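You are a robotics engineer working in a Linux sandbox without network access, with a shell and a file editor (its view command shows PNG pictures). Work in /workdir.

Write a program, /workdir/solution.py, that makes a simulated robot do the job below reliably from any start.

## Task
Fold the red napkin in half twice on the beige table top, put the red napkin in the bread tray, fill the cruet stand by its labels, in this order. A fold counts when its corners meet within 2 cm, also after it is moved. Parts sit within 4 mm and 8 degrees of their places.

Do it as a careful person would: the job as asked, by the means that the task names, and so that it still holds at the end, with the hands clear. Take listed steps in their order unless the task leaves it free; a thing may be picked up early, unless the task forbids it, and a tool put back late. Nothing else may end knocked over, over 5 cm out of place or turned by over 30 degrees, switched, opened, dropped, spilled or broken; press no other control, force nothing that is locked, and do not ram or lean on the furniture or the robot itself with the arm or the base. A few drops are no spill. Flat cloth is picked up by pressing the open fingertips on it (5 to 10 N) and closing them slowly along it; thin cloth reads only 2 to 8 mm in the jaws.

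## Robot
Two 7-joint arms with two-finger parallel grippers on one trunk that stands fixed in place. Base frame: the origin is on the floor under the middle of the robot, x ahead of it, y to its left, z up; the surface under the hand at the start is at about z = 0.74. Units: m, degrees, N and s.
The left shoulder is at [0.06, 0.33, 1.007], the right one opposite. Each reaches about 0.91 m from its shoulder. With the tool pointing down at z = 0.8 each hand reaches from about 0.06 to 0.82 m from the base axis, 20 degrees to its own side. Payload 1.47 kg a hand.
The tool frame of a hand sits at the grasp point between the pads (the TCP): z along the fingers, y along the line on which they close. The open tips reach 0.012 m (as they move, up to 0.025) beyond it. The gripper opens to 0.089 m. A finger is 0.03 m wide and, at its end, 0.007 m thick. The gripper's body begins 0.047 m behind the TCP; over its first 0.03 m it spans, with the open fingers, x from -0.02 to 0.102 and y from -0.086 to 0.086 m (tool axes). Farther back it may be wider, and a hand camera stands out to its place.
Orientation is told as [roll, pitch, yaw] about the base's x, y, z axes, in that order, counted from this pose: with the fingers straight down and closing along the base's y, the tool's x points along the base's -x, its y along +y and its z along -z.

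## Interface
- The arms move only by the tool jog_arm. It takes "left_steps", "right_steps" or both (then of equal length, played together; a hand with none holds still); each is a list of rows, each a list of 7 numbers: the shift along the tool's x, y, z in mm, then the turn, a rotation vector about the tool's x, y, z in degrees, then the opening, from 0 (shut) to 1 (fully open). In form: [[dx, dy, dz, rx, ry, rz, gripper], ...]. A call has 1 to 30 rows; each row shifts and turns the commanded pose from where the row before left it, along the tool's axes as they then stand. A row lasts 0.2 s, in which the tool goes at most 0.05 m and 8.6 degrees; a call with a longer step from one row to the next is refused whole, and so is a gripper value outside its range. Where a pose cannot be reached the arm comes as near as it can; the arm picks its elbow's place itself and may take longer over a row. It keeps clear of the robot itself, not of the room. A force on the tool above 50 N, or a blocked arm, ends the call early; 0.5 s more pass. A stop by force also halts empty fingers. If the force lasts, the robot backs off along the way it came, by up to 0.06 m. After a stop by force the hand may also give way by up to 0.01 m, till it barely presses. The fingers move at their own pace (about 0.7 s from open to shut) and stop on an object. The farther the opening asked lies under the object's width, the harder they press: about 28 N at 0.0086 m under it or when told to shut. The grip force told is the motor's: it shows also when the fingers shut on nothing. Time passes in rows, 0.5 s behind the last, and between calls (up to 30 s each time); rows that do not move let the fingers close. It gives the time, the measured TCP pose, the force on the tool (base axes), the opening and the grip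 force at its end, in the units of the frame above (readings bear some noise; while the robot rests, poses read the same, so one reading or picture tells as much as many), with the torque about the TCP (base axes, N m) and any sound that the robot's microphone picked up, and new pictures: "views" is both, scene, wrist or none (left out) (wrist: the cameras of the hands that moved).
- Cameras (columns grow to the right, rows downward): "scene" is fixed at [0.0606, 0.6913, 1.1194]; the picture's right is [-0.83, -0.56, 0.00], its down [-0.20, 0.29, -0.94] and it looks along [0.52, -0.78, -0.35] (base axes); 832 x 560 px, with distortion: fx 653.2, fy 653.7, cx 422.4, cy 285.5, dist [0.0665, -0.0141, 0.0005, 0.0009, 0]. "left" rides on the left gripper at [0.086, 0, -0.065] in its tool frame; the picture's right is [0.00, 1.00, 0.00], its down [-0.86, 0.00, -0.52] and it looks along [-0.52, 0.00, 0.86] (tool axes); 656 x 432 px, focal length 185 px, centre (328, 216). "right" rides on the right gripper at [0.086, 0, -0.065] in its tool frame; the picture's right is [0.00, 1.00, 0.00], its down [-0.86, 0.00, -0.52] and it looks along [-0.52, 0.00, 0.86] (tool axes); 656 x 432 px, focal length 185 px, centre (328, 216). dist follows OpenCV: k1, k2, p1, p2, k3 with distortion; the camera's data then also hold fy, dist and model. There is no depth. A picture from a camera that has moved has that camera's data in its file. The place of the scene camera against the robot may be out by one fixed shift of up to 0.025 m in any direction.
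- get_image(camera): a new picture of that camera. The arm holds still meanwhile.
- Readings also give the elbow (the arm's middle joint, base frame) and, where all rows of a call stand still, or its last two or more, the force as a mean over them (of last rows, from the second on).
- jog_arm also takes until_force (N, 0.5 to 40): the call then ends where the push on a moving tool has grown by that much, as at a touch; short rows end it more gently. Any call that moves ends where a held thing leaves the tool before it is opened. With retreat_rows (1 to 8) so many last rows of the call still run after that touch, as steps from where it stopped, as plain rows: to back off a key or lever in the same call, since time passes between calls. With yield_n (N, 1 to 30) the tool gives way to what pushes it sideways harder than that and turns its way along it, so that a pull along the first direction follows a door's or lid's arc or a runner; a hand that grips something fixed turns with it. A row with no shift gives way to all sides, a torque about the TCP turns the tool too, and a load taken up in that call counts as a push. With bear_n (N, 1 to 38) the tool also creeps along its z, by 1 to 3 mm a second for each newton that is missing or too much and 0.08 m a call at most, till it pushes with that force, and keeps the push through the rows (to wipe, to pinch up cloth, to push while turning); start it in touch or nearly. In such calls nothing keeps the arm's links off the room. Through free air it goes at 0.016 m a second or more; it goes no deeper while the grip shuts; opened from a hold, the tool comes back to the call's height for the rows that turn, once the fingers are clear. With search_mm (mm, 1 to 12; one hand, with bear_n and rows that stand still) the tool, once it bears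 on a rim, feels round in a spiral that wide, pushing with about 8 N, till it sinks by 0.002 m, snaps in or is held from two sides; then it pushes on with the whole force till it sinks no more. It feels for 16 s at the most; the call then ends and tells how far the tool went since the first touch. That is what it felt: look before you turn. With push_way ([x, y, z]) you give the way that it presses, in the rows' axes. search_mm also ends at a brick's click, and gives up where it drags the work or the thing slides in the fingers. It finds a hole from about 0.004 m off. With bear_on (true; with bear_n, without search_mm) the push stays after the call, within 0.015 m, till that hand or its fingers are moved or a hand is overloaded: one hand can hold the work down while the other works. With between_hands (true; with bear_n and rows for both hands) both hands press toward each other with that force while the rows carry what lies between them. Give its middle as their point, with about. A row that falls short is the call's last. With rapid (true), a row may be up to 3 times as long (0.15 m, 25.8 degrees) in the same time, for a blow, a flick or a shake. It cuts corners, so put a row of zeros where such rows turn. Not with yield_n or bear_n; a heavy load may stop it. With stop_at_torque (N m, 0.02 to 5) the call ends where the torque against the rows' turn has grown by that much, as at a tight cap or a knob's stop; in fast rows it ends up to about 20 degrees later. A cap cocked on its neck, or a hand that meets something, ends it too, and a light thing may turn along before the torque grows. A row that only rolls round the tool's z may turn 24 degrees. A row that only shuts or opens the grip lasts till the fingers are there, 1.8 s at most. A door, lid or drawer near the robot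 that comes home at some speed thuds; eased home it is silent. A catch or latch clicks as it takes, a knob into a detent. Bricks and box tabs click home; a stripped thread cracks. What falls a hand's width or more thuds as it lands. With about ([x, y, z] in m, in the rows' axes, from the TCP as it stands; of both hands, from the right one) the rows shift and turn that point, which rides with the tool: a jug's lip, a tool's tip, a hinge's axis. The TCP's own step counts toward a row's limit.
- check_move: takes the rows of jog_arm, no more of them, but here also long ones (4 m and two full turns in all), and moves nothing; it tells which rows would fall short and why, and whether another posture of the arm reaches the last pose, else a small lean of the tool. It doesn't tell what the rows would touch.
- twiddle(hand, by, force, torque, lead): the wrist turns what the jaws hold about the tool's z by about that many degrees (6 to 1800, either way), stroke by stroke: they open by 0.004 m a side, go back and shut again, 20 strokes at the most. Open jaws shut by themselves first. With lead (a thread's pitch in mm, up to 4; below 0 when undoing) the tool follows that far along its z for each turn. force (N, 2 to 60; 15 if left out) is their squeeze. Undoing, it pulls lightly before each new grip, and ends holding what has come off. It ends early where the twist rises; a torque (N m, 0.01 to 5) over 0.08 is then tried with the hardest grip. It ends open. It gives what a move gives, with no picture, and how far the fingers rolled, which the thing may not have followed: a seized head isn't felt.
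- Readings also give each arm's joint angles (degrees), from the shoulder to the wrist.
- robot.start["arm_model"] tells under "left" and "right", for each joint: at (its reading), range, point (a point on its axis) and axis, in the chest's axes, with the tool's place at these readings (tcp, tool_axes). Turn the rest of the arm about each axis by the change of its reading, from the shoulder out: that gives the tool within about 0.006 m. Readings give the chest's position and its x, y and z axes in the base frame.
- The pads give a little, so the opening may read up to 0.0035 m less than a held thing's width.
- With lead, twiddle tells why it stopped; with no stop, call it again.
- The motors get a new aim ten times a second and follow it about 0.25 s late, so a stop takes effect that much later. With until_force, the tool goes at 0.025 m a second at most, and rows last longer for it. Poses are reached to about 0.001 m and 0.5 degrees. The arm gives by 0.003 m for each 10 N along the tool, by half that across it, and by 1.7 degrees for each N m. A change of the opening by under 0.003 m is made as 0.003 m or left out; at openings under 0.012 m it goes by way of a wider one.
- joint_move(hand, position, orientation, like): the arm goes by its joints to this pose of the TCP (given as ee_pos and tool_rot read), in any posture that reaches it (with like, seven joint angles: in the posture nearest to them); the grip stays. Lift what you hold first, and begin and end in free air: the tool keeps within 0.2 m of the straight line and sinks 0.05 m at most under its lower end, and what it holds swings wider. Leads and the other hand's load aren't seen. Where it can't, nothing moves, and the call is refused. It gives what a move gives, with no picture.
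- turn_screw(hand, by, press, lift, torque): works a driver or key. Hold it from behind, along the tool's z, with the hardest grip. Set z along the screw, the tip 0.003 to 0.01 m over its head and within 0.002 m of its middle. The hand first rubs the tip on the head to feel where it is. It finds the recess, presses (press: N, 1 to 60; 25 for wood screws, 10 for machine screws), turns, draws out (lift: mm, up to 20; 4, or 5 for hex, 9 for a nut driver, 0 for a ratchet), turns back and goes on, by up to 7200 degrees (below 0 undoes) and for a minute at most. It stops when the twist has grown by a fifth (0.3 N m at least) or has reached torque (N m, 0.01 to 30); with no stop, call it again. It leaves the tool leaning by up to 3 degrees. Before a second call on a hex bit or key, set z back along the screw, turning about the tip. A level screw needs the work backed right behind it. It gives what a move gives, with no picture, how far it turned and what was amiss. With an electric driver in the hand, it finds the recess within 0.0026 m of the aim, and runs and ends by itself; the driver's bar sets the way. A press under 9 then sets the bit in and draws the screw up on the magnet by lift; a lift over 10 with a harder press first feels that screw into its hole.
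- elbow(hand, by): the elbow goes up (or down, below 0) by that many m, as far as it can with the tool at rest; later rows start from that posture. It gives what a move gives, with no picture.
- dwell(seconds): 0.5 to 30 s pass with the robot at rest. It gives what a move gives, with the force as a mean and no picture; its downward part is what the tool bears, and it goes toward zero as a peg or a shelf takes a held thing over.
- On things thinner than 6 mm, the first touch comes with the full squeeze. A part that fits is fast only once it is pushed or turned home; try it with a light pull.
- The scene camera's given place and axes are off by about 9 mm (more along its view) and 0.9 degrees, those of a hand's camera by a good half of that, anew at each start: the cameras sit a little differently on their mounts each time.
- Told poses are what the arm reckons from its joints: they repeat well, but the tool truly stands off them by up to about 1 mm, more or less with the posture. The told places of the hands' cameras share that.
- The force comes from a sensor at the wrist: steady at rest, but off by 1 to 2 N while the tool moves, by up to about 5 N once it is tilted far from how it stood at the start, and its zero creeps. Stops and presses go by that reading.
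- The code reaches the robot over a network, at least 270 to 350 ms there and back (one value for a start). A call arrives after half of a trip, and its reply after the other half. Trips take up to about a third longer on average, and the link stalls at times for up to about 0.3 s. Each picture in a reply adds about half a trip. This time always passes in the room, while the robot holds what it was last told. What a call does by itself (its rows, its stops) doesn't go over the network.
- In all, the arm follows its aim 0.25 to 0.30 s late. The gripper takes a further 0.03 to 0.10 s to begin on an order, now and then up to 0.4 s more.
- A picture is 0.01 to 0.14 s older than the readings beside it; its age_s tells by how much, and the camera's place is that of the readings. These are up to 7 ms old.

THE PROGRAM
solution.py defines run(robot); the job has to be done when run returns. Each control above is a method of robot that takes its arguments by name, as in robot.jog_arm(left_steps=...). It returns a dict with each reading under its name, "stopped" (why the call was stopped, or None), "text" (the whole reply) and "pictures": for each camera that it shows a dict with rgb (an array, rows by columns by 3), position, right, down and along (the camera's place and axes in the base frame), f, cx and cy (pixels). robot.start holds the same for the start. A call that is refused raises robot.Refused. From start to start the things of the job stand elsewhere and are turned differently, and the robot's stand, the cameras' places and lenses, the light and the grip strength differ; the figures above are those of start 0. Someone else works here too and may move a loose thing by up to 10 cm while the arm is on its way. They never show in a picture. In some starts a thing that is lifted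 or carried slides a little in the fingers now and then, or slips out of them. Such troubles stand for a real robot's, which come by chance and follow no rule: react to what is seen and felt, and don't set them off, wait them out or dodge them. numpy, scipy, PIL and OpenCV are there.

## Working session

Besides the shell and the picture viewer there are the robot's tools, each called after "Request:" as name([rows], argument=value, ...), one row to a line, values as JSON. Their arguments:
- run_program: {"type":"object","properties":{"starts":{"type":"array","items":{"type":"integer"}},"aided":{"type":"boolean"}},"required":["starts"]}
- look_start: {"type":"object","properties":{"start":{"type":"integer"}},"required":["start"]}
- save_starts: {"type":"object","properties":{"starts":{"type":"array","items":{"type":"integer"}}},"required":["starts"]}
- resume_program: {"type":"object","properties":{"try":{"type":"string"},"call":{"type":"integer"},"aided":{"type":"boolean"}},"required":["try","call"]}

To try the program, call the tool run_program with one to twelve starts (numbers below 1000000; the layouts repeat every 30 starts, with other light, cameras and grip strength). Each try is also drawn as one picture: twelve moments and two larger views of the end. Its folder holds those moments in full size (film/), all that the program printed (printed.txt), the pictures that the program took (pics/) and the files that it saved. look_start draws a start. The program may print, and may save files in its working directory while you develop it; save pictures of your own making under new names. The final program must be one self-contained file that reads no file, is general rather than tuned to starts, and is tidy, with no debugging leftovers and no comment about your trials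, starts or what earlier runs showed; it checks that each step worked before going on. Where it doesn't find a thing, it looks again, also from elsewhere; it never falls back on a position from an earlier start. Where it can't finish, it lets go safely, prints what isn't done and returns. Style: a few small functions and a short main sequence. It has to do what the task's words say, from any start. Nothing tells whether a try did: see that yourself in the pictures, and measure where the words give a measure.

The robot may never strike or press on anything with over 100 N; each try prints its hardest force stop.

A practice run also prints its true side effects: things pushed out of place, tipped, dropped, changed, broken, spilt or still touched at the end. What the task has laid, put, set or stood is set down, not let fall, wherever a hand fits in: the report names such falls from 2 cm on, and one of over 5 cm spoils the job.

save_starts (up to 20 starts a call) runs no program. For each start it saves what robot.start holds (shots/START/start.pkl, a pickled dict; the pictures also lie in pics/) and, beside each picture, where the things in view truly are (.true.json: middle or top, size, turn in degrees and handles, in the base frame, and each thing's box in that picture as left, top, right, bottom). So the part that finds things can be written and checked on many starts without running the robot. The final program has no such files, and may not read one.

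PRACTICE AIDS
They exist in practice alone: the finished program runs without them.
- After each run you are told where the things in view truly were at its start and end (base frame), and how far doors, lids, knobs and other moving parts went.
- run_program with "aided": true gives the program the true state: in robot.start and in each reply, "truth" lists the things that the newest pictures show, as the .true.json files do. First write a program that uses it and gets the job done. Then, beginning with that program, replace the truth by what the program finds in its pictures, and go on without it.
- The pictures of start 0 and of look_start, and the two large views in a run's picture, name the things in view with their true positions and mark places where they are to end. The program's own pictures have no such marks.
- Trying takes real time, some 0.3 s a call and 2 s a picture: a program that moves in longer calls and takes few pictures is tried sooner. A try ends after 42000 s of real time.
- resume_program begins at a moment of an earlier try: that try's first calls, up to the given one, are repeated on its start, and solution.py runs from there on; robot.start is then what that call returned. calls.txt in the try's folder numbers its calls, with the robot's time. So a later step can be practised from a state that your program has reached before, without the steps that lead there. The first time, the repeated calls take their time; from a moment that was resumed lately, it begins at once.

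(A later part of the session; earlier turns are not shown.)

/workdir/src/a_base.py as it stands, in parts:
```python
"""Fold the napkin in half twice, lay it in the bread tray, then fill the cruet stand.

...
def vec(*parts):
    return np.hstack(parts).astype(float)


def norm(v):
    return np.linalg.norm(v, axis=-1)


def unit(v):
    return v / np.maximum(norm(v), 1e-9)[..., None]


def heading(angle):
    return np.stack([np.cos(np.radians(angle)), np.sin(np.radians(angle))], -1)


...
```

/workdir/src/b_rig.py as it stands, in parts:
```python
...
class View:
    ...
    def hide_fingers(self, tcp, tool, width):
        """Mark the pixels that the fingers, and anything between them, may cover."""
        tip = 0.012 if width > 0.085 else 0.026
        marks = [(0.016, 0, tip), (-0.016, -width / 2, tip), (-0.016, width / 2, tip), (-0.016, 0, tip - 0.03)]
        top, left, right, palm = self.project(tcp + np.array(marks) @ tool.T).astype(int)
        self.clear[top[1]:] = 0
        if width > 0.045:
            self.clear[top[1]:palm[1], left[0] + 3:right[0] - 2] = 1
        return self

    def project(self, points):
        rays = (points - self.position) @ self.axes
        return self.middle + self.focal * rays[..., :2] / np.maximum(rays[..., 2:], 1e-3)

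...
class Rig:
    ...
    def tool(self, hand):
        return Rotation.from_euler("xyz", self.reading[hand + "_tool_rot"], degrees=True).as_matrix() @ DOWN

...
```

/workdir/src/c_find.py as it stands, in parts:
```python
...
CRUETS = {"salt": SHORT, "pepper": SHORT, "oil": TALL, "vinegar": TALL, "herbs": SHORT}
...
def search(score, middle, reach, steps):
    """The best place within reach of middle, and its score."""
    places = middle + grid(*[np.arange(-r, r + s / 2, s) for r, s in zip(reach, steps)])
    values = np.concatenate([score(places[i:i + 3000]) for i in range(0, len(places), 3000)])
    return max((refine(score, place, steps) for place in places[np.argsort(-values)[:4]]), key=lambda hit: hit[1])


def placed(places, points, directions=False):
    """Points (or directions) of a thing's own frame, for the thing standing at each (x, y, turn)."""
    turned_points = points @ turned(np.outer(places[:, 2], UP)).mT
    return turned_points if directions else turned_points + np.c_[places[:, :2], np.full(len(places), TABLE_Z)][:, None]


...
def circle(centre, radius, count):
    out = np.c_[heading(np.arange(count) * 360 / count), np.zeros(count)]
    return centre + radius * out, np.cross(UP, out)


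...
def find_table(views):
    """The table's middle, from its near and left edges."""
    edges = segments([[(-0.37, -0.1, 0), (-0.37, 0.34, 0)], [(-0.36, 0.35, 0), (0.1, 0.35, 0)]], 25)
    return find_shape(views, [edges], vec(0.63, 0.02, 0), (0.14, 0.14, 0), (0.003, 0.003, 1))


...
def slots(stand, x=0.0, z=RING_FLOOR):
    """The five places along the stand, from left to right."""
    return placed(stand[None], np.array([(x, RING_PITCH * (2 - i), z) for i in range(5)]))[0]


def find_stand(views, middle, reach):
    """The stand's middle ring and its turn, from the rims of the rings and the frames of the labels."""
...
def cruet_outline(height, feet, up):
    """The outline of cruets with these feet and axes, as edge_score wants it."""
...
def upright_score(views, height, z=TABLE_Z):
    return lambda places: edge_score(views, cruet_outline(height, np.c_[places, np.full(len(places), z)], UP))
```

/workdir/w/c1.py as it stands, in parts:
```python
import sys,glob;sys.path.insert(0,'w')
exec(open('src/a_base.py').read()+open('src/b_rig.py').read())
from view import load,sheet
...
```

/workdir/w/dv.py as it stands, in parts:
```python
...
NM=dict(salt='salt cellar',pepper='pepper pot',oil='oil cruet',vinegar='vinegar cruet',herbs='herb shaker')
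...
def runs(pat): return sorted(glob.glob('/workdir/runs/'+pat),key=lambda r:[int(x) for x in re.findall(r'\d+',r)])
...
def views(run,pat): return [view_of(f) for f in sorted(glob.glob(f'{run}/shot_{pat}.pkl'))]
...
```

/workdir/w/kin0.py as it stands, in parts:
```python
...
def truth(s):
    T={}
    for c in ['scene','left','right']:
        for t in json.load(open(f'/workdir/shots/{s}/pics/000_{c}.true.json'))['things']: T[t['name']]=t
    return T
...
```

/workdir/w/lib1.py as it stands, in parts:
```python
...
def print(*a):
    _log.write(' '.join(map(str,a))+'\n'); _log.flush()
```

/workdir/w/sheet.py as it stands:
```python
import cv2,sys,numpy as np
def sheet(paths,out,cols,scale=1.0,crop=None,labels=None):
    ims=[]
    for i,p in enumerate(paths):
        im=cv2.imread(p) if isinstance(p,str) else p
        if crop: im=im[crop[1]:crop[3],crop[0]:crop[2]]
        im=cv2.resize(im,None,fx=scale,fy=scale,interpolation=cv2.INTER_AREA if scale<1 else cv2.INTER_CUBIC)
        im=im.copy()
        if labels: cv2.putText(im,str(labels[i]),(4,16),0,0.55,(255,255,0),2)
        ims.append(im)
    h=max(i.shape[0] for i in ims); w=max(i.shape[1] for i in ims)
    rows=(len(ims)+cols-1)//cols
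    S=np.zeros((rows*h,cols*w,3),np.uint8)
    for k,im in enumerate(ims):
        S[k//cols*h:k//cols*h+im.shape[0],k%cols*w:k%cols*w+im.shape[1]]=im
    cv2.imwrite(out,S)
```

```bash
cd /workdir; sed -i 's/\[\[(-0.37, -0.1, 0), (-0.37, 0.34, 0)\], \[(-0.36, 0.35, 0), (0.1, 0.35, 0)\]\]/[[(-0.378, -0.1, 0), (-0.378, 0.34, 0)], [(-0.36, 0.359, 0), (0.1, 0.359, 0)]]/' src/c_find.py; cat > w/v2.py <<'E'
exec(open('w/dv.py').read())
ES={'above':[],'hover':[]};EC={'over':[],'low':[]}
for run in runs('007*'):
    for n,k in NM.items():
        for tag in ES:
            for v in views(run,f'*{n}-{tag}'):
                t=v.truth['cruet stand']; g=vec(t['centre'][:2],t['yaw']+90); g[:2]+=.009*heading(g[2]); i=list(NM).index(n)
                b,s=find_stand([v],g+(.002,-.001,.5),(.012,.012,3)); e=(slots(b)[i]-slots(g)[i])[:2]*1000; ES[tag].append([*e,s])
                if norm(e)>3.5 or s<.4: print(v.name,e.round(1),round(s,2),(b-g)[2].round(1))
        for tag in EC:
            for v in views(run,f'*{n}-{tag}'):
                t=v.truth[k]; g=vec(t['centre'][:2])
                b,s=search(upright_score([v],CRUETS[n]),g+.001,(.03,.03),vec(.002,.002)); e=(b-g)*1000; EC[tag].append([*e,s,e@unit(v.tool[:2,0]),e@v.tool[:2,1]])
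                if norm(e)>3 or s<.35: print(v.name,e.round(1),round(s,2))
for D in(ES,EC):
    for k,v in D.items(): print(k,len(v),np.median(v,0),np.std(np.clip(v,-5,5),0))
E
python3 w/v2.py
```

```text
0_028_right_salt-above [12.7  8.9] 0.02 -4.1
0_030_right_salt-hover [ 9.9 12.2] 0.02 -1.7
0_021_right_salt-low [ 3.2 -1. ] 0.61
0_066_right_oil-above [-7.  -0.6] 0.51 0.1
0_068_right_oil-hover [-5.4  1.1] 0.36 0.7
0_084_right_vinegar-above [-5.8 -1. ] 0.6 0.2
0_086_right_vinegar-hover [-6.9  0.1] 0.51 -0.4
0_102_right_herbs-above [-5.3 -0.1] 0.6 0.7
0_104_right_herbs-hover [-5.8  0.1] 0.57 0.2
1_029_left_salt-above [-0.2  3.5] 0.62 -0.0
1_020_left_salt-over [3.5 0.5] 0.57
1_048_left_pepper-above [-0.6  3.8] 0.67 0.1
1_039_left_pepper-over [2.3 2. ] 0.47
1_035_left_pepper-low [  7.5 -16.8] 0.45
1_063_right_oil-hover [-1.   0.5] 0.25 -0.5
1_080_left_vinegar-above [ 0.5 -0.2] 0.29 -0.4
1_082_left_vinegar-hover [-2.  -0.5] 0.26 -0.8
1_098_left_herbs-above [ 0.7 -0.2] 0.09 -1.1
1_100_left_herbs-hover [-2.7 -4.7] 0.07 1.8
5_033_right_salt-above [12.7 13.4] 0.07 2.8
5_035_right_salt-hover [7.8 7.5] 0.03 3.3
5_021_right_salt-low [-13.2  -3. ] 0.54
5_026_right_salt-low [-0.2 -6.3] 0.58
5_051_right_pepper-above [-1.6  3.1] 0.1 2.6
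5_053_right_pepper-hover [-2.5  8.4] 0.12 2.2
5_042_right_pepper-over [ 3.8 -2.5] 0.44
5_044_right_pepper-low [4.2 1.2] 0.5
5_070_right_oil-above [0. 3.] 0.24 1.9
5_072_right_oil-hover [-5.2  2. ] 0.28 -1.0
5_090_right_vinegar-hover [-5.2  2.3] 0.49 -1.0
5_109_right_herbs-hover [-4.8  1.3] 0.57 -1.1
10_028_right_salt-above [4.7 9.5] 0.07 1.2
10_030_right_salt-hover [-3.5  7.9] 0.03 -3.0
10_019_right_salt-over [ 6.8 -3.2] 0.57
12_049_left_pepper-above [-2.9 -2.5] 0.42 -0.7
12_040_left_pepper-over [-24.7  -7.2] 0.47
12_068_right_oil-above [1.9 1.2] 0.29 3.8
12_070_right_oil-hover [ 2.1 -1. ] 0.24 4.3
12_086_right_vinegar-above [-5.2  1.6] 0.4 -0.8
12_088_right_vinegar-hover [-5.6  5.8] 0.34 0.2
12_104_right_herbs-above [-7.   3.1] 0.48 0.4
12_106_right_herbs-hover [-4.7  4.1] 0.41 0.6
17_031_left_salt-above [-4.1 -1.3] 0.56 -0.6
17_033_left_salt-hover [3.6 1.5] 0.42 -1.8
17_051_left_pepper-above [-4.  0.] 0.56 0.1
17_042_left_pepper-over [25.3  4.5] 0.42
17_070_left_oil-above [ 0.  -2.2] 0.26 -3.2
17_072_left_oil-hover [-4.  -2.5] 0.29 -0.8
17_063_left_oil-low [-2.  -5.5] 0.45
17_092_right_vinegar-hover [-6.3  6.7] 0.38 -0.6
17_109_left_herbs-above [ 10.3 -14.1] 0.01 1.8
17_111_left_herbs-hover [ 11.9 -12.6] 0.01 5.2
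19_028_right_salt-above [0.5 4.7] 0.17 -2.6
19_030_right_salt-hover [ 9.6 10.3] 0.06 4.2
19_019_right_salt-over [-7.  -7.3] 0.42
19_048_left_pepper-above [-3.8  0. ] 0.58 0.6
19_050_left_pepper-hover [-4.5  0.8] 0.52 1.0
19_039_left_pepper-over [ 8.7 -5. ] 0.36
19_068_right_oil-above [-4.9  0.9] 0.5 1.6
19_070_right_oil-hover [-4.6  1.4] 0.36 1.7
19_086_right_vinegar-above [-3.9 -0.3] 0.43 0.4
19_088_right_vinegar-hover [-5.5  3.1] 0.29 2.9
19_105_right_herbs-above [-5.   2.3] 0.62 0.3
19_107_right_herbs-hover [-6.2  1.4] 0.59 0.2
19_096_right_herbs-over [24.5 19.3] 0.49
20_021_right_salt-over [11.7  5. ] 0.46
20_027_right_salt-over [11.3  4.8] 0.5
20_034_left_pepper-over [ 5.5 -6.5] 0.47
20_064_left_oil-hover [-6.   0.9] 0.42 0.4
20_081_left_vinegar-above [-4.1  0.5] 0.5 -1.3
20_083_left_vinegar-hover [-5.6  1.7] 0.32 1.4
20_100_left_herbs-above [-4.1 -0.1] 0.34 -2.6
20_102_left_herbs-hover [-5.5 -1.1] 0.17 -3.7
22_031_left_salt-above [4.4 4.1] 0.43 -0.7
22_033_left_salt-hover [2.4 3.9] 0.23 0.8
22_052_left_pepper-hover [-3.5  0.8] 0.55 0.8
22_071_left_oil-hover [-2.   0.8] 0.4 0.4
22_089_left_vinegar-above [-1.9  1.3] 0.28 -0.7
22_091_left_vinegar-hover [-1.6  0.5] 0.23 -0.2
22_109_left_herbs-above [ 13.8 -13.1] 0.01 -2.5
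22_111_left_herbs-hover [ 7.5 -6.7] 0.02 3.0
22_100_left_herbs-over [3.7 2. ] 0.56
25_033_right_salt-above [4.7 5.3] 0.22 -0.2
25_035_right_salt-hover [7.2 3.6] 0.07 -5.0
25_019_right_salt-over [ 1.2 12. ] 0.5
25_021_right_salt-low [31.5 28.7] 0.26
25_044_left_pepper-over [3.3 0.2] 0.38
25_074_right_oil-hover [-1.8  4.5] 0.34 1.8
25_063_right_oil-over [3.2 1. ] 0.51
25_093_left_vinegar-hover [-4.5 -0.3] 0.27 1.0
25_110_right_herbs-above [-2.7  3.5] 0.59 -0.0
25_112_right_herbs-hover [-3.6  3.8] 0.51 0.4
25_101_right_herbs-over [4.  1.5] 0.44
26_028_right_salt-above [10. 11.] 0.07 0.1
26_030_right_salt-hover [3.1 3.4] 0.04 -2.2
26_039_left_pepper-over [5.3 1.2] 0.43
26_041_left_pepper-low [6.  0.2] 0.54
26_067_right_oil-above [-7.   4.2] 0.36 -0.8
26_069_right_oil-hover [-5.5  3.3] 0.35 0.2
26_086_right_vinegar-above [-5.8  3.8] 0.6 -0.3
26_088_right_vinegar-hover [-6.5  2.8] 0.5 -0.8
26_104_right_herbs-above [-6.9  4.9] 0.59 -1.2
26_106_right_herbs-hover [-7.2  3.5] 0.51 -1.0
26_095_right_herbs-over [2.  2.3] 0.37
27_024_left_salt-low [ 3.8 -0.8] 0.47
27_050_right_pepper-above [4.  0.7] 0.17 4.4
27_052_right_pepper-hover [1.8 1.3] 0.14 5.4
27_072_left_oil-hover [-2.8 -1. ] 0.38 0.5
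27_090_right_vinegar-above [-5.4 -0.3] 0.46 -2.6
27_092_right_vinegar-hover [-5.9 -0.3] 0.34 -2.1
27_119_right_herbs-above [-4.   3.1] 0.44 0.5
27_121_right_herbs-hover [-6.3  1.2] 0.43 -1.8
above 55 [-2.05   0.95   0.453] [3.308 2.445 0.191]
hover 53 [-3.332  1.239  0.358] [3.442 2.571 0.172]
over 62 [ 1.25   0.5    0.525  1.227 -0.887] [2.196 2.145 0.082 2.042 1.583]
low 62 [ 0.8    0.25   0.533  1.032 -0.61 ] [1.676 1.576 0.073 1.536 1.445]
```

```bash
cd /workdir; python3 - <<'E'
s=open('src/b_rig.py').read()
a=s.index('        tip = 0.012 if width'); b=s.index('    def project')
s=s[:a]+'''        tip, half = 0.012 if width > 0.085 else 0.026, width / 2
        finger = np.array([(0.017, 0, 0), (0.017, 0.011, 0), (0.017, 0.014, -0.025), (0.02, 0.04, -0.036),
                           (0.02, 0.05, -0.055), (-0.017, 0, -0.055), (-0.017, -0.001, 0)]) + (0, half, tip)
        shapes = [self.project(tcp + finger * (1, side, 1) @ tool.T).astype(np.int32) for side in (-1, 1)]
        for shape in shapes if width > 0.045 else [np.concatenate(shapes)]:
            cv2.fillConvexPoly(self.clear, cv2.convexHull(shape), 0)
        self.clear[shapes[0][3, 1]:] = 0
        return self

'''+s[b:]
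open('src/b_rig.py','w').write(s)
E
cat > w/v3.py <<'E'
exec(open('w/dv.py').read())
def crop(v,c,r,k=4):
    u=v.project(c).astype(int); im=cv2.warpAffine((v.rgb*(.6+.4*v.clear[...,None]))[...,::-1].astype(np.uint8),np.array([[k,0,-k*(u[0]-r)],[0,k,-k*(u[1]-r)]],float),(2*r*k,2*r*k),flags=cv2.INTER_CUBIC)
    def put(P,col):
        for p in v.project(P): cv2.circle(im,tuple(int(a) for a in((p-u+r)*k)),2,col,-1)
    return im,put
ims=[];lab=[]
for s,pat,n in [(5,'021*','salt'),(5,'026*','salt'),(5,'044*','pepper'),(17,'063*','oil'),(25,'021*','salt'),(26,'041*','pepper'),(20,'021*','salt'),(19,'096*','herbs'),(0,'021*','salt'),(27,'024*','salt')]:
    v=views(f'runs/007_start{s}',pat)[0]; g=vec(v.truth[NM[n]]['centre'][:2]); b,sc=search(upright_score([v],CRUETS[n]),g+.001,(.03,.03),vec(.002,.002))
    im,put=crop(v,vec(g,.78),45)
    put(cruet_outline(CRUETS[n],vec(g,.74)[None],UP)(v)[0][0],(0,255,0)); put(cruet_outline(CRUETS[n],vec(b,.74)[None],UP)(v)[0][0],(0,0,255)); ims.append(im); lab.append(v.name)
for s,pat in [(0,'104*'),(26,'106*'),(19,'107*'),(20,'064*'),(1,'029*')]:
    v=views(f'runs/007_start{s}',pat)[0]; t=v.truth['cruet stand']; g=vec(t['centre'][:2],t['yaw']+90); g[:2]+=.009*heading(g[2])
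    im,put=crop(v,slots(g)[3],90,2)
    for y in RING_PITCH*np.arange(-2,3):
        put(placed(g[None],circle(vec(0,y,.025),.0185,16)[0])[0],(0,255,0)); put(placed(g[None],np.array([(x,y+s,.004) for x in(-.023,-.036) for s in(-.0213,.0213)]))[0],(0,0,255))
    ims.append(im); lab.append(v.name)
sheet(ims,'w/a.jpg',5,1,labels=lab)
E
python3 w/v3.py
```

```text
(no output)
```

View /workdir/w/a.jpg

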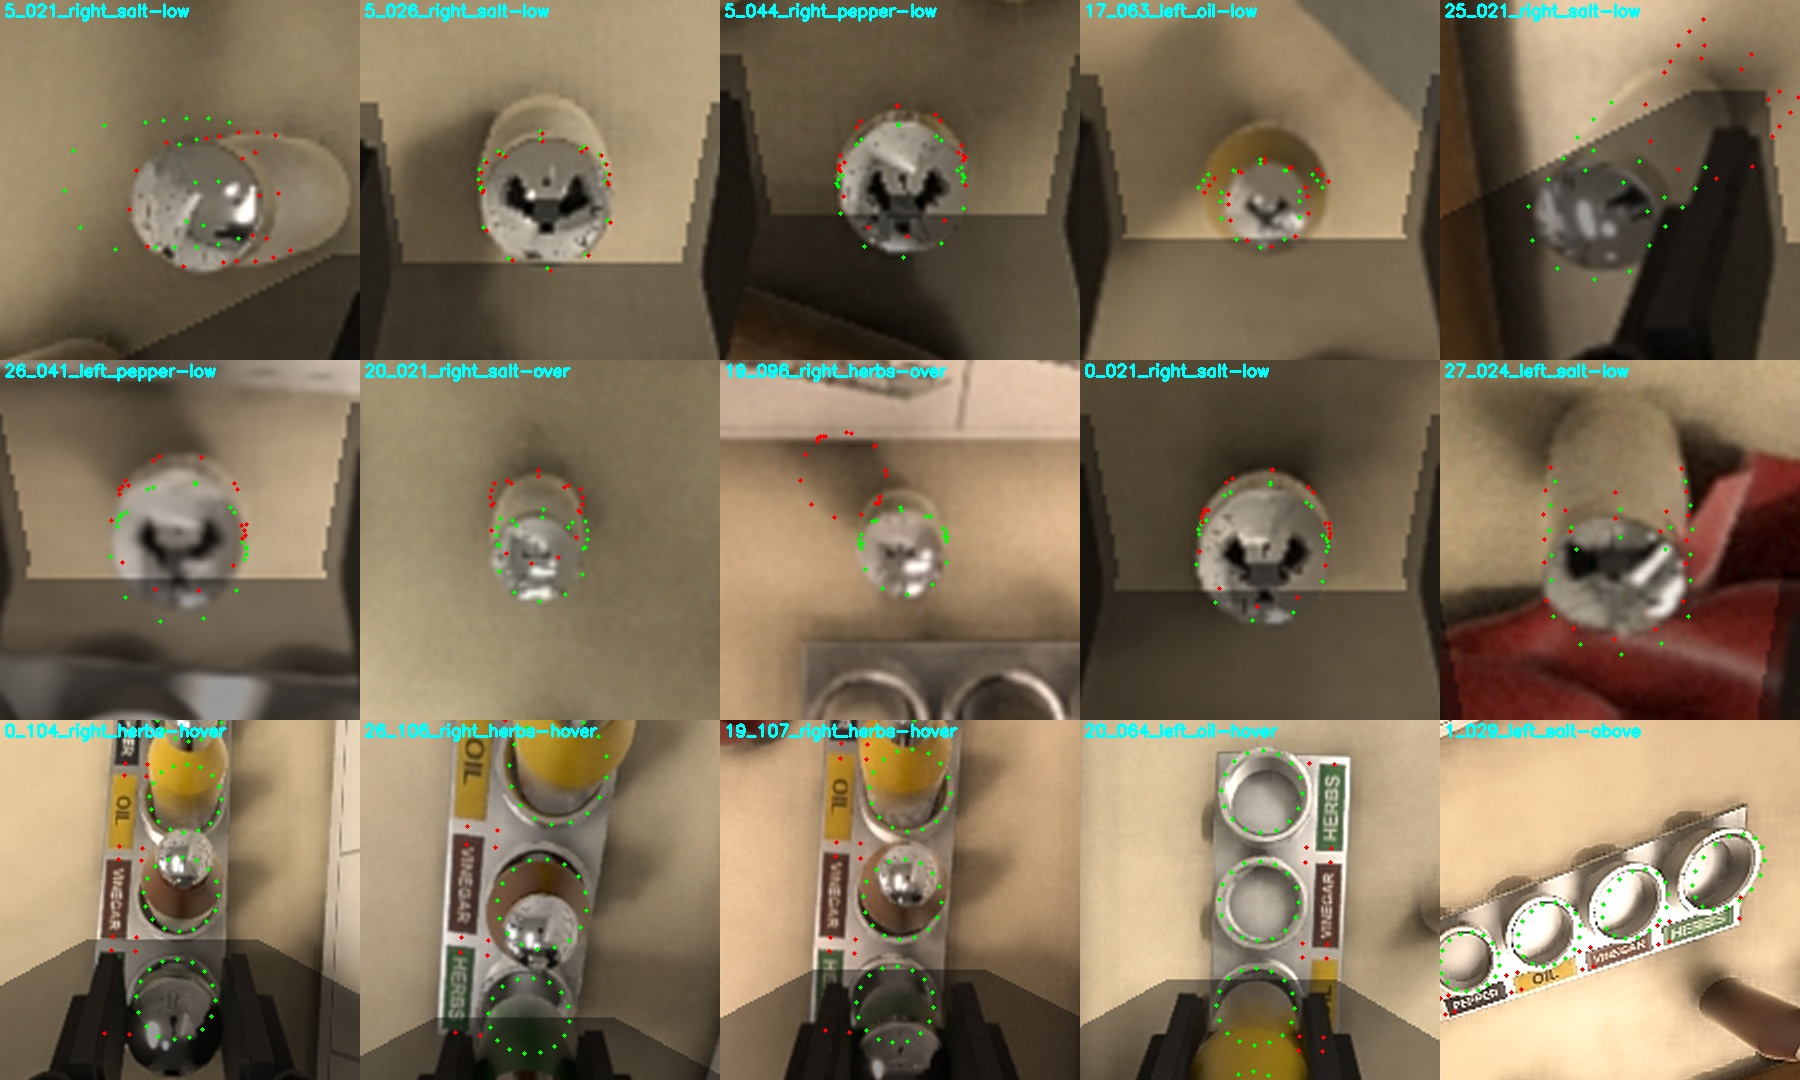

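```bash
cd /workdir; ls; ls src w runs; cat src/a_base.py src/b_rig.py
```

```text
mk.sh
pics
runs
shots
solution.py
src
start0
w
runs:
003_start0
004_start1
004_start10
004_start15
004_start19
004_start28
004_start8
005_start15
006_start0
006_start10
006_start13
006_start17
006_start20
006_start22
006_start25
006_start27
006_start5
006_start8
007_start0
007_start1
007_start10
007_start12
007_start17
007_start19
007_start20
007_start22
007_start25
007_start26
007_start27
007_start5

src:
a_base.py
b_rig.py
c_find.py
d_cruets.py
dev.py

w:
a.jpg
a.png
b.jpg
c1.py
cal.py
dv.py
e1.py
e2.py
e3.py
e4.py
edges.pkl
f1.py
f2.py
f3.py
f4.py
k1.py
k2.py
kin0.py
lib0.py
lib1.py
s1.py
sc0.jpg
sc15.jpg
sheet.py
t1.py
t2.py
v1.py
v2.py
v3.py
view.py
x1.py
"""Fold the napkin in half twice, lay it in the bread tray, then fill the cruet stand.

Lengths are in metres and angles in degrees, in the base frame. A hand's pose is
(x, y, z, spin, lean_x, lean_y): spin is the bearing of the camera side of the hand, and
lean is how far the fingers point towards +x and +y instead of straight down.
"""
import itertools

import cv2
import numpy as np
from scipy.ndimage import map_coordinates
from scipy.optimize import least_squares, linear_sum_assignment
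from scipy.spatial.transform import Rotation

HANDS = ("left", "right")
TABLE_Z = 0.74
OPEN = 0.0887
DOWN = np.diag([-1.0, 1.0, -1.0])


class Failed(Exception):
    """A step could not be finished."""


# ---------------------------------------------------------------- geometry

def vec(*parts):
    return np.hstack(parts).astype(float)


def norm(v):
    return np.linalg.norm(v, axis=-1)


def unit(v):
    return v / np.maximum(norm(v), 1e-9)[..., None]


def heading(angle):
    return np.stack([np.cos(np.radians(angle)), np.sin(np.radians(angle))], -1)


def bearing(v):
    return np.degrees(np.arctan2(v[..., 1], v[..., 0]))


def wrap(angle, middle=0, period=360):
    return (angle - middle + period / 2) % period + middle - period / 2


def grid(*ranges):
    return np.stack(np.meshgrid(*ranges, indexing="ij"), -1).reshape(-1, len(ranges))


def turned(rotvec):
    return Rotation.from_rotvec(rotvec, degrees=True).as_matrix()


def tool_axes(pose):
    """The tool's x, y and z as columns, for one pose or many."""
    spin, lean_x, lean_y = np.moveaxis(pose[..., 3:6], -1, 0)
    return (turned(np.stack([lean_y, -lean_x, 0 * spin], -1))
            @ turned(np.stack([0 * spin, 0 * spin, spin + 180], -1)) @ DOWN)


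def box(centre, half, rotvec=(0, 0, 0), rounding=0.0):
    return vec(centre), vec(half), turned(rotvec), rounding


def distance_to(points, boxes):
    """Signed distance from each point to the nearest box."""
    nearest = np.full(points.shape[:-1], 1.0)
    for centre, half, axes, rounding in boxes:
        out = np.abs((points - centre) @ axes) - half
        nearest = np.minimum(nearest, norm(np.maximum(out, 0)) + np.minimum(out.max(-1), 0) - rounding)
    return nearest


# ---------------------------------------------------------------- kinematics

class Arm:
    """Kinematics and bulk of one arm; every method works on many postures at once."""

    def __init__(self, start, hand):
        model, chest = start["arm_model"][hand], vec(start["chest position"])
        self.sign = 1 if hand == "left" else -1
        self.points, self.axes = np.array(model["point"]) + chest, unit(np.array(model["axis"]))
        self.tcp, self.tool = model["tcp"] + chest, np.array(model["tool_axes"]).T
        self.zero, self.limits = vec(model["at"]), np.array(model["range"]) + [6, -6]
        self.shoulder = self.points[0]

    def forward(self, joints):
        """TCP, tool axes, and the point and axis of each joint."""
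        rot, shift = np.tile(np.eye(3), (len(joints), 1, 1)), np.zeros((len(joints), 3))
        points, axes = [], []
        for point, axis, angle in zip(self.points, self.axes, (joints - self.zero).T):
            points.append(rot @ point + shift)
            axes.append(rot @ axis)
            rot = rot @ turned(np.outer(angle, axis))
            shift = points[-1] - rot @ point
        return rot @ self.tcp + shift, rot @ self.tool, np.stack(points, 1), np.stack(axes, 1)

    def inverse(self, poses, swing):
        """Joint angles with the third one held at swing, and whether they reach the poses."""
        outward, goal = bearing(poses[:, :2] - self.shoulder[:2]), tool_axes(poses)
        joints = np.tile(vec(0, 15, 0, 95, 0, 60, 0), (len(poses), 1))
        joints[:, 2] = swing
        joints[:, 0] = -self.sign * outward - 0.7 * joints[:, 2]
        joints[:, 6] = self.sign * (poses[:, 3] - outward)
        for _ in range(25):
            tcp, tool, points, axes = self.forward(joints)
            error = np.c_[poses[:, :3] - tcp, 0.3 * Rotation.from_matrix(goal @ tool.mT).as_rotvec()]
            slopes = np.concatenate([np.cross(axes, tcp[:, None] - points), 0.3 * axes], 2)
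            slopes[:, 2] = 0
            step = np.degrees(slopes @ np.linalg.solve(slopes.mT @ slopes + 2e-4 * np.eye(6), error[..., None]))[..., 0]
            joints = np.clip(joints + step / np.maximum(1, norm(step) / 30)[:, None], *self.limits.T)
        return joints, (norm(error) < 0.001) & (joints[:, 3] > 30) & (joints[:, 5] > 8)

    def clearance(self, joints, opening, boxes):
        """Least distance from the arm and its hand to the boxes; the arm counts with a margin."""
        tcp, tool, points, axes = self.forward(joints)
        elbow, wrist = points[:, 3], points[:, 5]
        knee = wrist - axes[:, 4] * ((wrist - elbow) * axes[:, 4]).sum(1, keepdims=True)
        spine = np.stack([elbow, knee, 0.7 * knee + 0.3 * wrist, 0.4 * knee + 0.6 * wrist, wrist], 1)
        links = np.concatenate([spine, spine - 0.08 * axes[:, [3, 3, 3, 5, 5]], points[:, 6:]], 1)
        finger = [(x, side * (opening / 2 + y), z, r) for x in (-0.011, 0.011) for side in (-1, 1)
                  for y, z, r in ((0.004, 0.02, 0.005), (0.004, 0.005, 0.005), (0.018, -0.018, 0.011),
                                  (0.025, -0.035, 0.012), (0.03, -0.052, 0.012))]
        body = [(0, y, z, 0.04) for y in (-0.022, 0.022) for z in (-0.105, -0.14)]
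        balls = np.array(finger + body + [(0.086, 0, -0.07, 0.03), (0.06, 0, -0.11, 0.02)])
        hand = tcp[:, None] + balls[:, :3] @ tool.mT
        return np.minimum((distance_to(links, boxes) - 0.066).min(1), (distance_to(hand, boxes) - balls[:, 3]).min(1))


def furniture(table):
    """Keep-out zones round the table's middle: the cabinet, its handle, the mixer and the leaflet."""
    middle = vec(table, TABLE_Z)
    return [box(middle + (0.25, -0.895, 0), (0.5, 0.5, 2)), box(middle + (-0.28, -0.92, 0), (0.04, 0.5, 0.52)),
            box(middle + (-0.1, 0.75, 0), (0.25, 0.3, 0.2)),
            box(middle + (0.235, 0.035, 0.124), (0.17, 0.285, 0.01), (0, -54, 0))]


# ---------------------------------------------------------------- cameras

class View:
    """One picture of a hand's camera, whose place is put right by shift (picture axes)."""

    def __init__(self, picture, shift=(0, 0, 0)):
        self.rgb = picture["rgb"].astype(np.float32)
        self.axes = np.c_[picture["right"], picture["down"], picture["along"]]
        self.position = picture["position"] + self.axes @ shift
        self.focal, self.middle = picture["f"], vec(picture["cx"], picture["cy"])
        self.clear = np.ones(self.rgb.shape[:2], np.float32)
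        self.tones = np.log(self.rgb + 20)
        smooth = cv2.GaussianBlur(self.tones, (0, 0), 0.6)
        down, right = np.gradient(smooth, axis=(0, 1))
        self.slopes = np.stack([(right * right).sum(2), (right * down).sum(2), (down * down).sum(2)], -1)

    def hide_fingers(self, tcp, tool, width):
        """Mark the pixels that the fingers, and anything between them, may cover."""
        tip, half = 0.012 if width > 0.085 else 0.026, width / 2
        finger = np.array([(0.017, 0, 0), (0.017, 0.011, 0), (0.017, 0.014, -0.025), (0.02, 0.04, -0.036),
                           (0.02, 0.05, -0.055), (-0.017, 0, -0.055), (-0.017, -0.001, 0)]) + (0, half, tip)
        shapes = [self.project(tcp + finger * (1, side, 1) @ tool.T).astype(np.int32) for side in (-1, 1)]
        for shape in shapes if width > 0.045 else [np.concatenate(shapes)]:
            cv2.fillConvexPoly(self.clear, cv2.convexHull(shape), 0)
        self.clear[shapes[0][3, 1]:] = 0
        return self

    def project(self, points):
        rays = (points - self.position) @ self.axes
        return self.middle + self.focal * rays[..., :2] / np.maximum(rays[..., 2:], 1e-3)

    def sample(self, image, points):
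        """An image derived from the picture, read at these points; 0 outside it."""
        pixels = self.project(points).astype(np.float32).reshape(-1, 1, 2)
        parts = [cv2.remap(image, pixels[i:i + 30000], None, cv2.INTER_LINEAR) for i in range(0, len(pixels), 30000)]
        return np.concatenate(parts).reshape(points.shape[:-1] + image.shape[2:])

    def sees(self, points):
        return self.sample(self.clear, points) > 0.99


# Stretches of an open finger's outline as its camera sees it (tool axes, mm).
FINGER_OUTLINE = np.array([[(15, 50.2, 10.1), (15, 48, 10.1)], [(10, 44.5, 10), (-10, 44.5, 10)],
                           [(-15, 44.9, 7), (-15, 44.9, -16)], [(15, 53.1, -18), (15, 52.7, -6)],
                           [(15, 52.1, 2), (15, 52, 9)]]) / 1000


def calibrate(pictures, tcp, tool):
    """The camera's shift on its mount, from where its open fingers show in the pictures."""
    view = View(pictures[-1])
    bright = np.max([p["rgb"].mean(2) for p in pictures], 0)
    lines = tcp + np.stack([FINGER_OUTLINE, FINGER_OUTLINE[:, ::-1] * (1, -1, 1)]).reshape(-1, 2, 3) @ tool.T
    points = np.linspace(lines[:, 0], lines[:, 1], 5, axis=1).reshape(-1, 3)
    along = unit(view.project(lines[:, 1]) - view.project(lines[:, 0])).repeat(5, 0)
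    outward = np.c_[-along[:, 1], along[:, 0]]

    def pixels(shift):
        return view.project(points - (shift @ view.axes.T)[..., None, :])

    def shade(where):
        return map_coordinates(bright, [where[..., 1], where[..., 0]], order=1) + 10

    shifts = grid(*[np.arange(-0.021, 0.022, 0.0015)] * 3)
    contrast = np.log(shade(pixels(shifts) + 1.5 * outward) / shade(pixels(shifts) - 1.5 * outward))
    shift, steps = shifts[contrast.sum(1).argmax()], np.linspace(-3, 3, 25)
    for _ in range(3):
        rise = np.maximum(np.diff(shade(pixels(shift)[:, None] + steps[:, None] * outward[:, None])), 0) ** 2 + 1e-6
        edge = pixels(shift) + outward * (rise @ (steps[1:] + steps[:-1]) / 2 / rise.sum(1))[:, None]
        shift = least_squares(lambda mm: ((pixels(mm / 1000) - edge) * outward).sum(1), shift * 1000,
                              loss="soft_l1", f_scale=0.4).x / 1000
    return shift


# ---------------------------------------------------------------- motion

class Rig:
    """The robot, its latest readings and what is known about its cameras."""

    def __init__(self, robot):
        self.robot, self.reading = robot, robot.start
        self.arms = {hand: Arm(robot.start, hand) for hand in HANDS}
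        self.opening = dict.fromkeys(HANDS, OPEN)
        self.shifts = dict.fromkeys(HANDS, np.zeros(3))

    def call(self, control, **arguments):
        self.reading = getattr(self.robot, control)(**arguments)
        return self.reading["stopped"]

    def joints(self, hand):
        return vec(self.reading[hand + "_joint angles"])

    def width(self, hand):
        return self.reading[hand + "_grip_width"]

    def tool(self, hand):
        return Rotation.from_euler("xyz", self.reading[hand + "_tool_rot"], degrees=True).as_matrix() @ DOWN

    def pose(self, hand):
        tcp, tool = vec(self.reading[hand + "_ee_pos"]), self.tool(hand)
        lean = np.degrees(np.arccos(min(1, -tool[2, 2]))) * unit(tool[:2, 2])
        spin = bearing(turned([-lean[1], lean[0], 0]) @ tool[:, 0])
        arm = self.arms[hand]
        return vec(tcp, wrap(spin, bearing(tcp - arm.shoulder) + arm.sign * self.joints(hand)[6]), lean)

    def picture(self, hand):
        return self.robot.get_image(camera=hand)["pictures"][hand]

    def look(self, hand):
        view = View(self.picture(hand), self.shifts[hand])
        return view.hide_fingers(self.pose(hand)[:3], self.tool(hand), self.width(hand))

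    def move(self, ways, step=0.04, **options):
        """Take each hand along straight lines through its waypoints; returns why it stopped early, if it did.

        A waypoint may give: to (the pose or its first part), by (a shift), z, spin, lean, opening, rows.
        """
        ways = {hand: way if isinstance(way, list) else [way] for hand, way in ways.items()}
        paths = {hand: [vec(self.pose(hand), self.opening[hand])] for hand in ways}
        for points in itertools.zip_longest(*ways.values(), fillvalue={}):
            goals = [waypoint(path[-1], point) for path, point in zip(paths.values(), points)]
            spans = [goal - path[-1] for path, goal in zip(paths.values(), goals)]
            count = max([p.get("rows", 1) for p in points] + [norm(s[:3]) / step for s in spans]
                        + [(abs(s[3]) + norm(s[4:6])) / 8 for s in spans])
            for path, goal in zip(paths.values(), goals):
                path.extend(np.linspace(path[-1], goal, int(np.ceil(count)) + 1)[1:])
        rows = {hand: as_rows(np.array(path)) for hand, path in paths.items()}
        for first in range(0, len(next(iter(rows.values()))), 30):
            part = {hand: rows[hand][first:first + 30] for hand in rows}
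            stopped = self.call("jog_arm", **{hand + "_steps": part[hand] for hand in part}, **options)
            self.opening.update({hand: part[hand][-1][6] * OPEN for hand in part})
            if stopped:
                return stopped
        return None

    def swing_to(self, hand, joints):
        """Go to a posture by the joints."""
        tcp, tool = self.arms[hand].forward(joints[None])[:2]
        angles = Rotation.from_matrix(tool[0] @ DOWN).as_euler("xyz", degrees=True)
        return self.call("joint_move", hand=hand, position=tcp[0].tolist(), orientation=angles.tolist(),
                         like=joints.tolist())

    def travel(self, hand, pose, boxes=()):
        """Go to a pose through free air, with the elbow as square as the boxes allow."""
        swings = vec(0, -20, -40)
        joints, reached = self.arms[hand].inverse(np.tile(pose, (3, 1)), swings)
        room = np.minimum(self.arms[hand].clearance(joints, OPEN, boxes), 0.03) + 1e-4 * swings
        return self.swing_to(hand, joints[np.where(reached, room, -1).argmax()])

    def rest(self, hand):
        """Bring a raised hand to its resting place, out of the other one's way."""
        pose = vec(0.28, 0.42, 1.1, 20, 0, 0) if hand == "left" else vec(0.28, -0.17, 1.1, -50, 0, 0)
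        joints = self.arms[hand].inverse(pose[None], 0)[0][0]
        if hand == "right" and self.pose(hand)[1] < -0.45:
            for base in (self.joints(hand)[0], joints[0]):
                self.swing_to(hand, vec(base, -45, 0, 90, 0, 135, 90))
        if np.abs(joints - self.joints(hand)).max() > 2:
            self.swing_to(hand, joints)


def waypoint(state, point):
    """The pose and opening that a waypoint asks for, starting from state."""
    state = state.copy()
    for key, first in (("to", 0), ("z", 2), ("spin", 3), ("lean", 4), ("opening", 6)):
        if key in point:
            state[first:first + np.size(point[key])] = point[key]
    state[:3] += point.get("by", 0)
    return state


def as_rows(path):
    tools = tool_axes(path)
    shifts = (np.diff(path[:, :3], axis=0)[:, None] @ tools[:-1])[:, 0]
    turns = Rotation.from_matrix(tools[:-1].mT @ tools[1:]).as_rotvec(degrees=True)
    return np.c_[1000 * shifts, turns, np.clip(path[1:, 6] / OPEN, 0, 1)].tolist()
```

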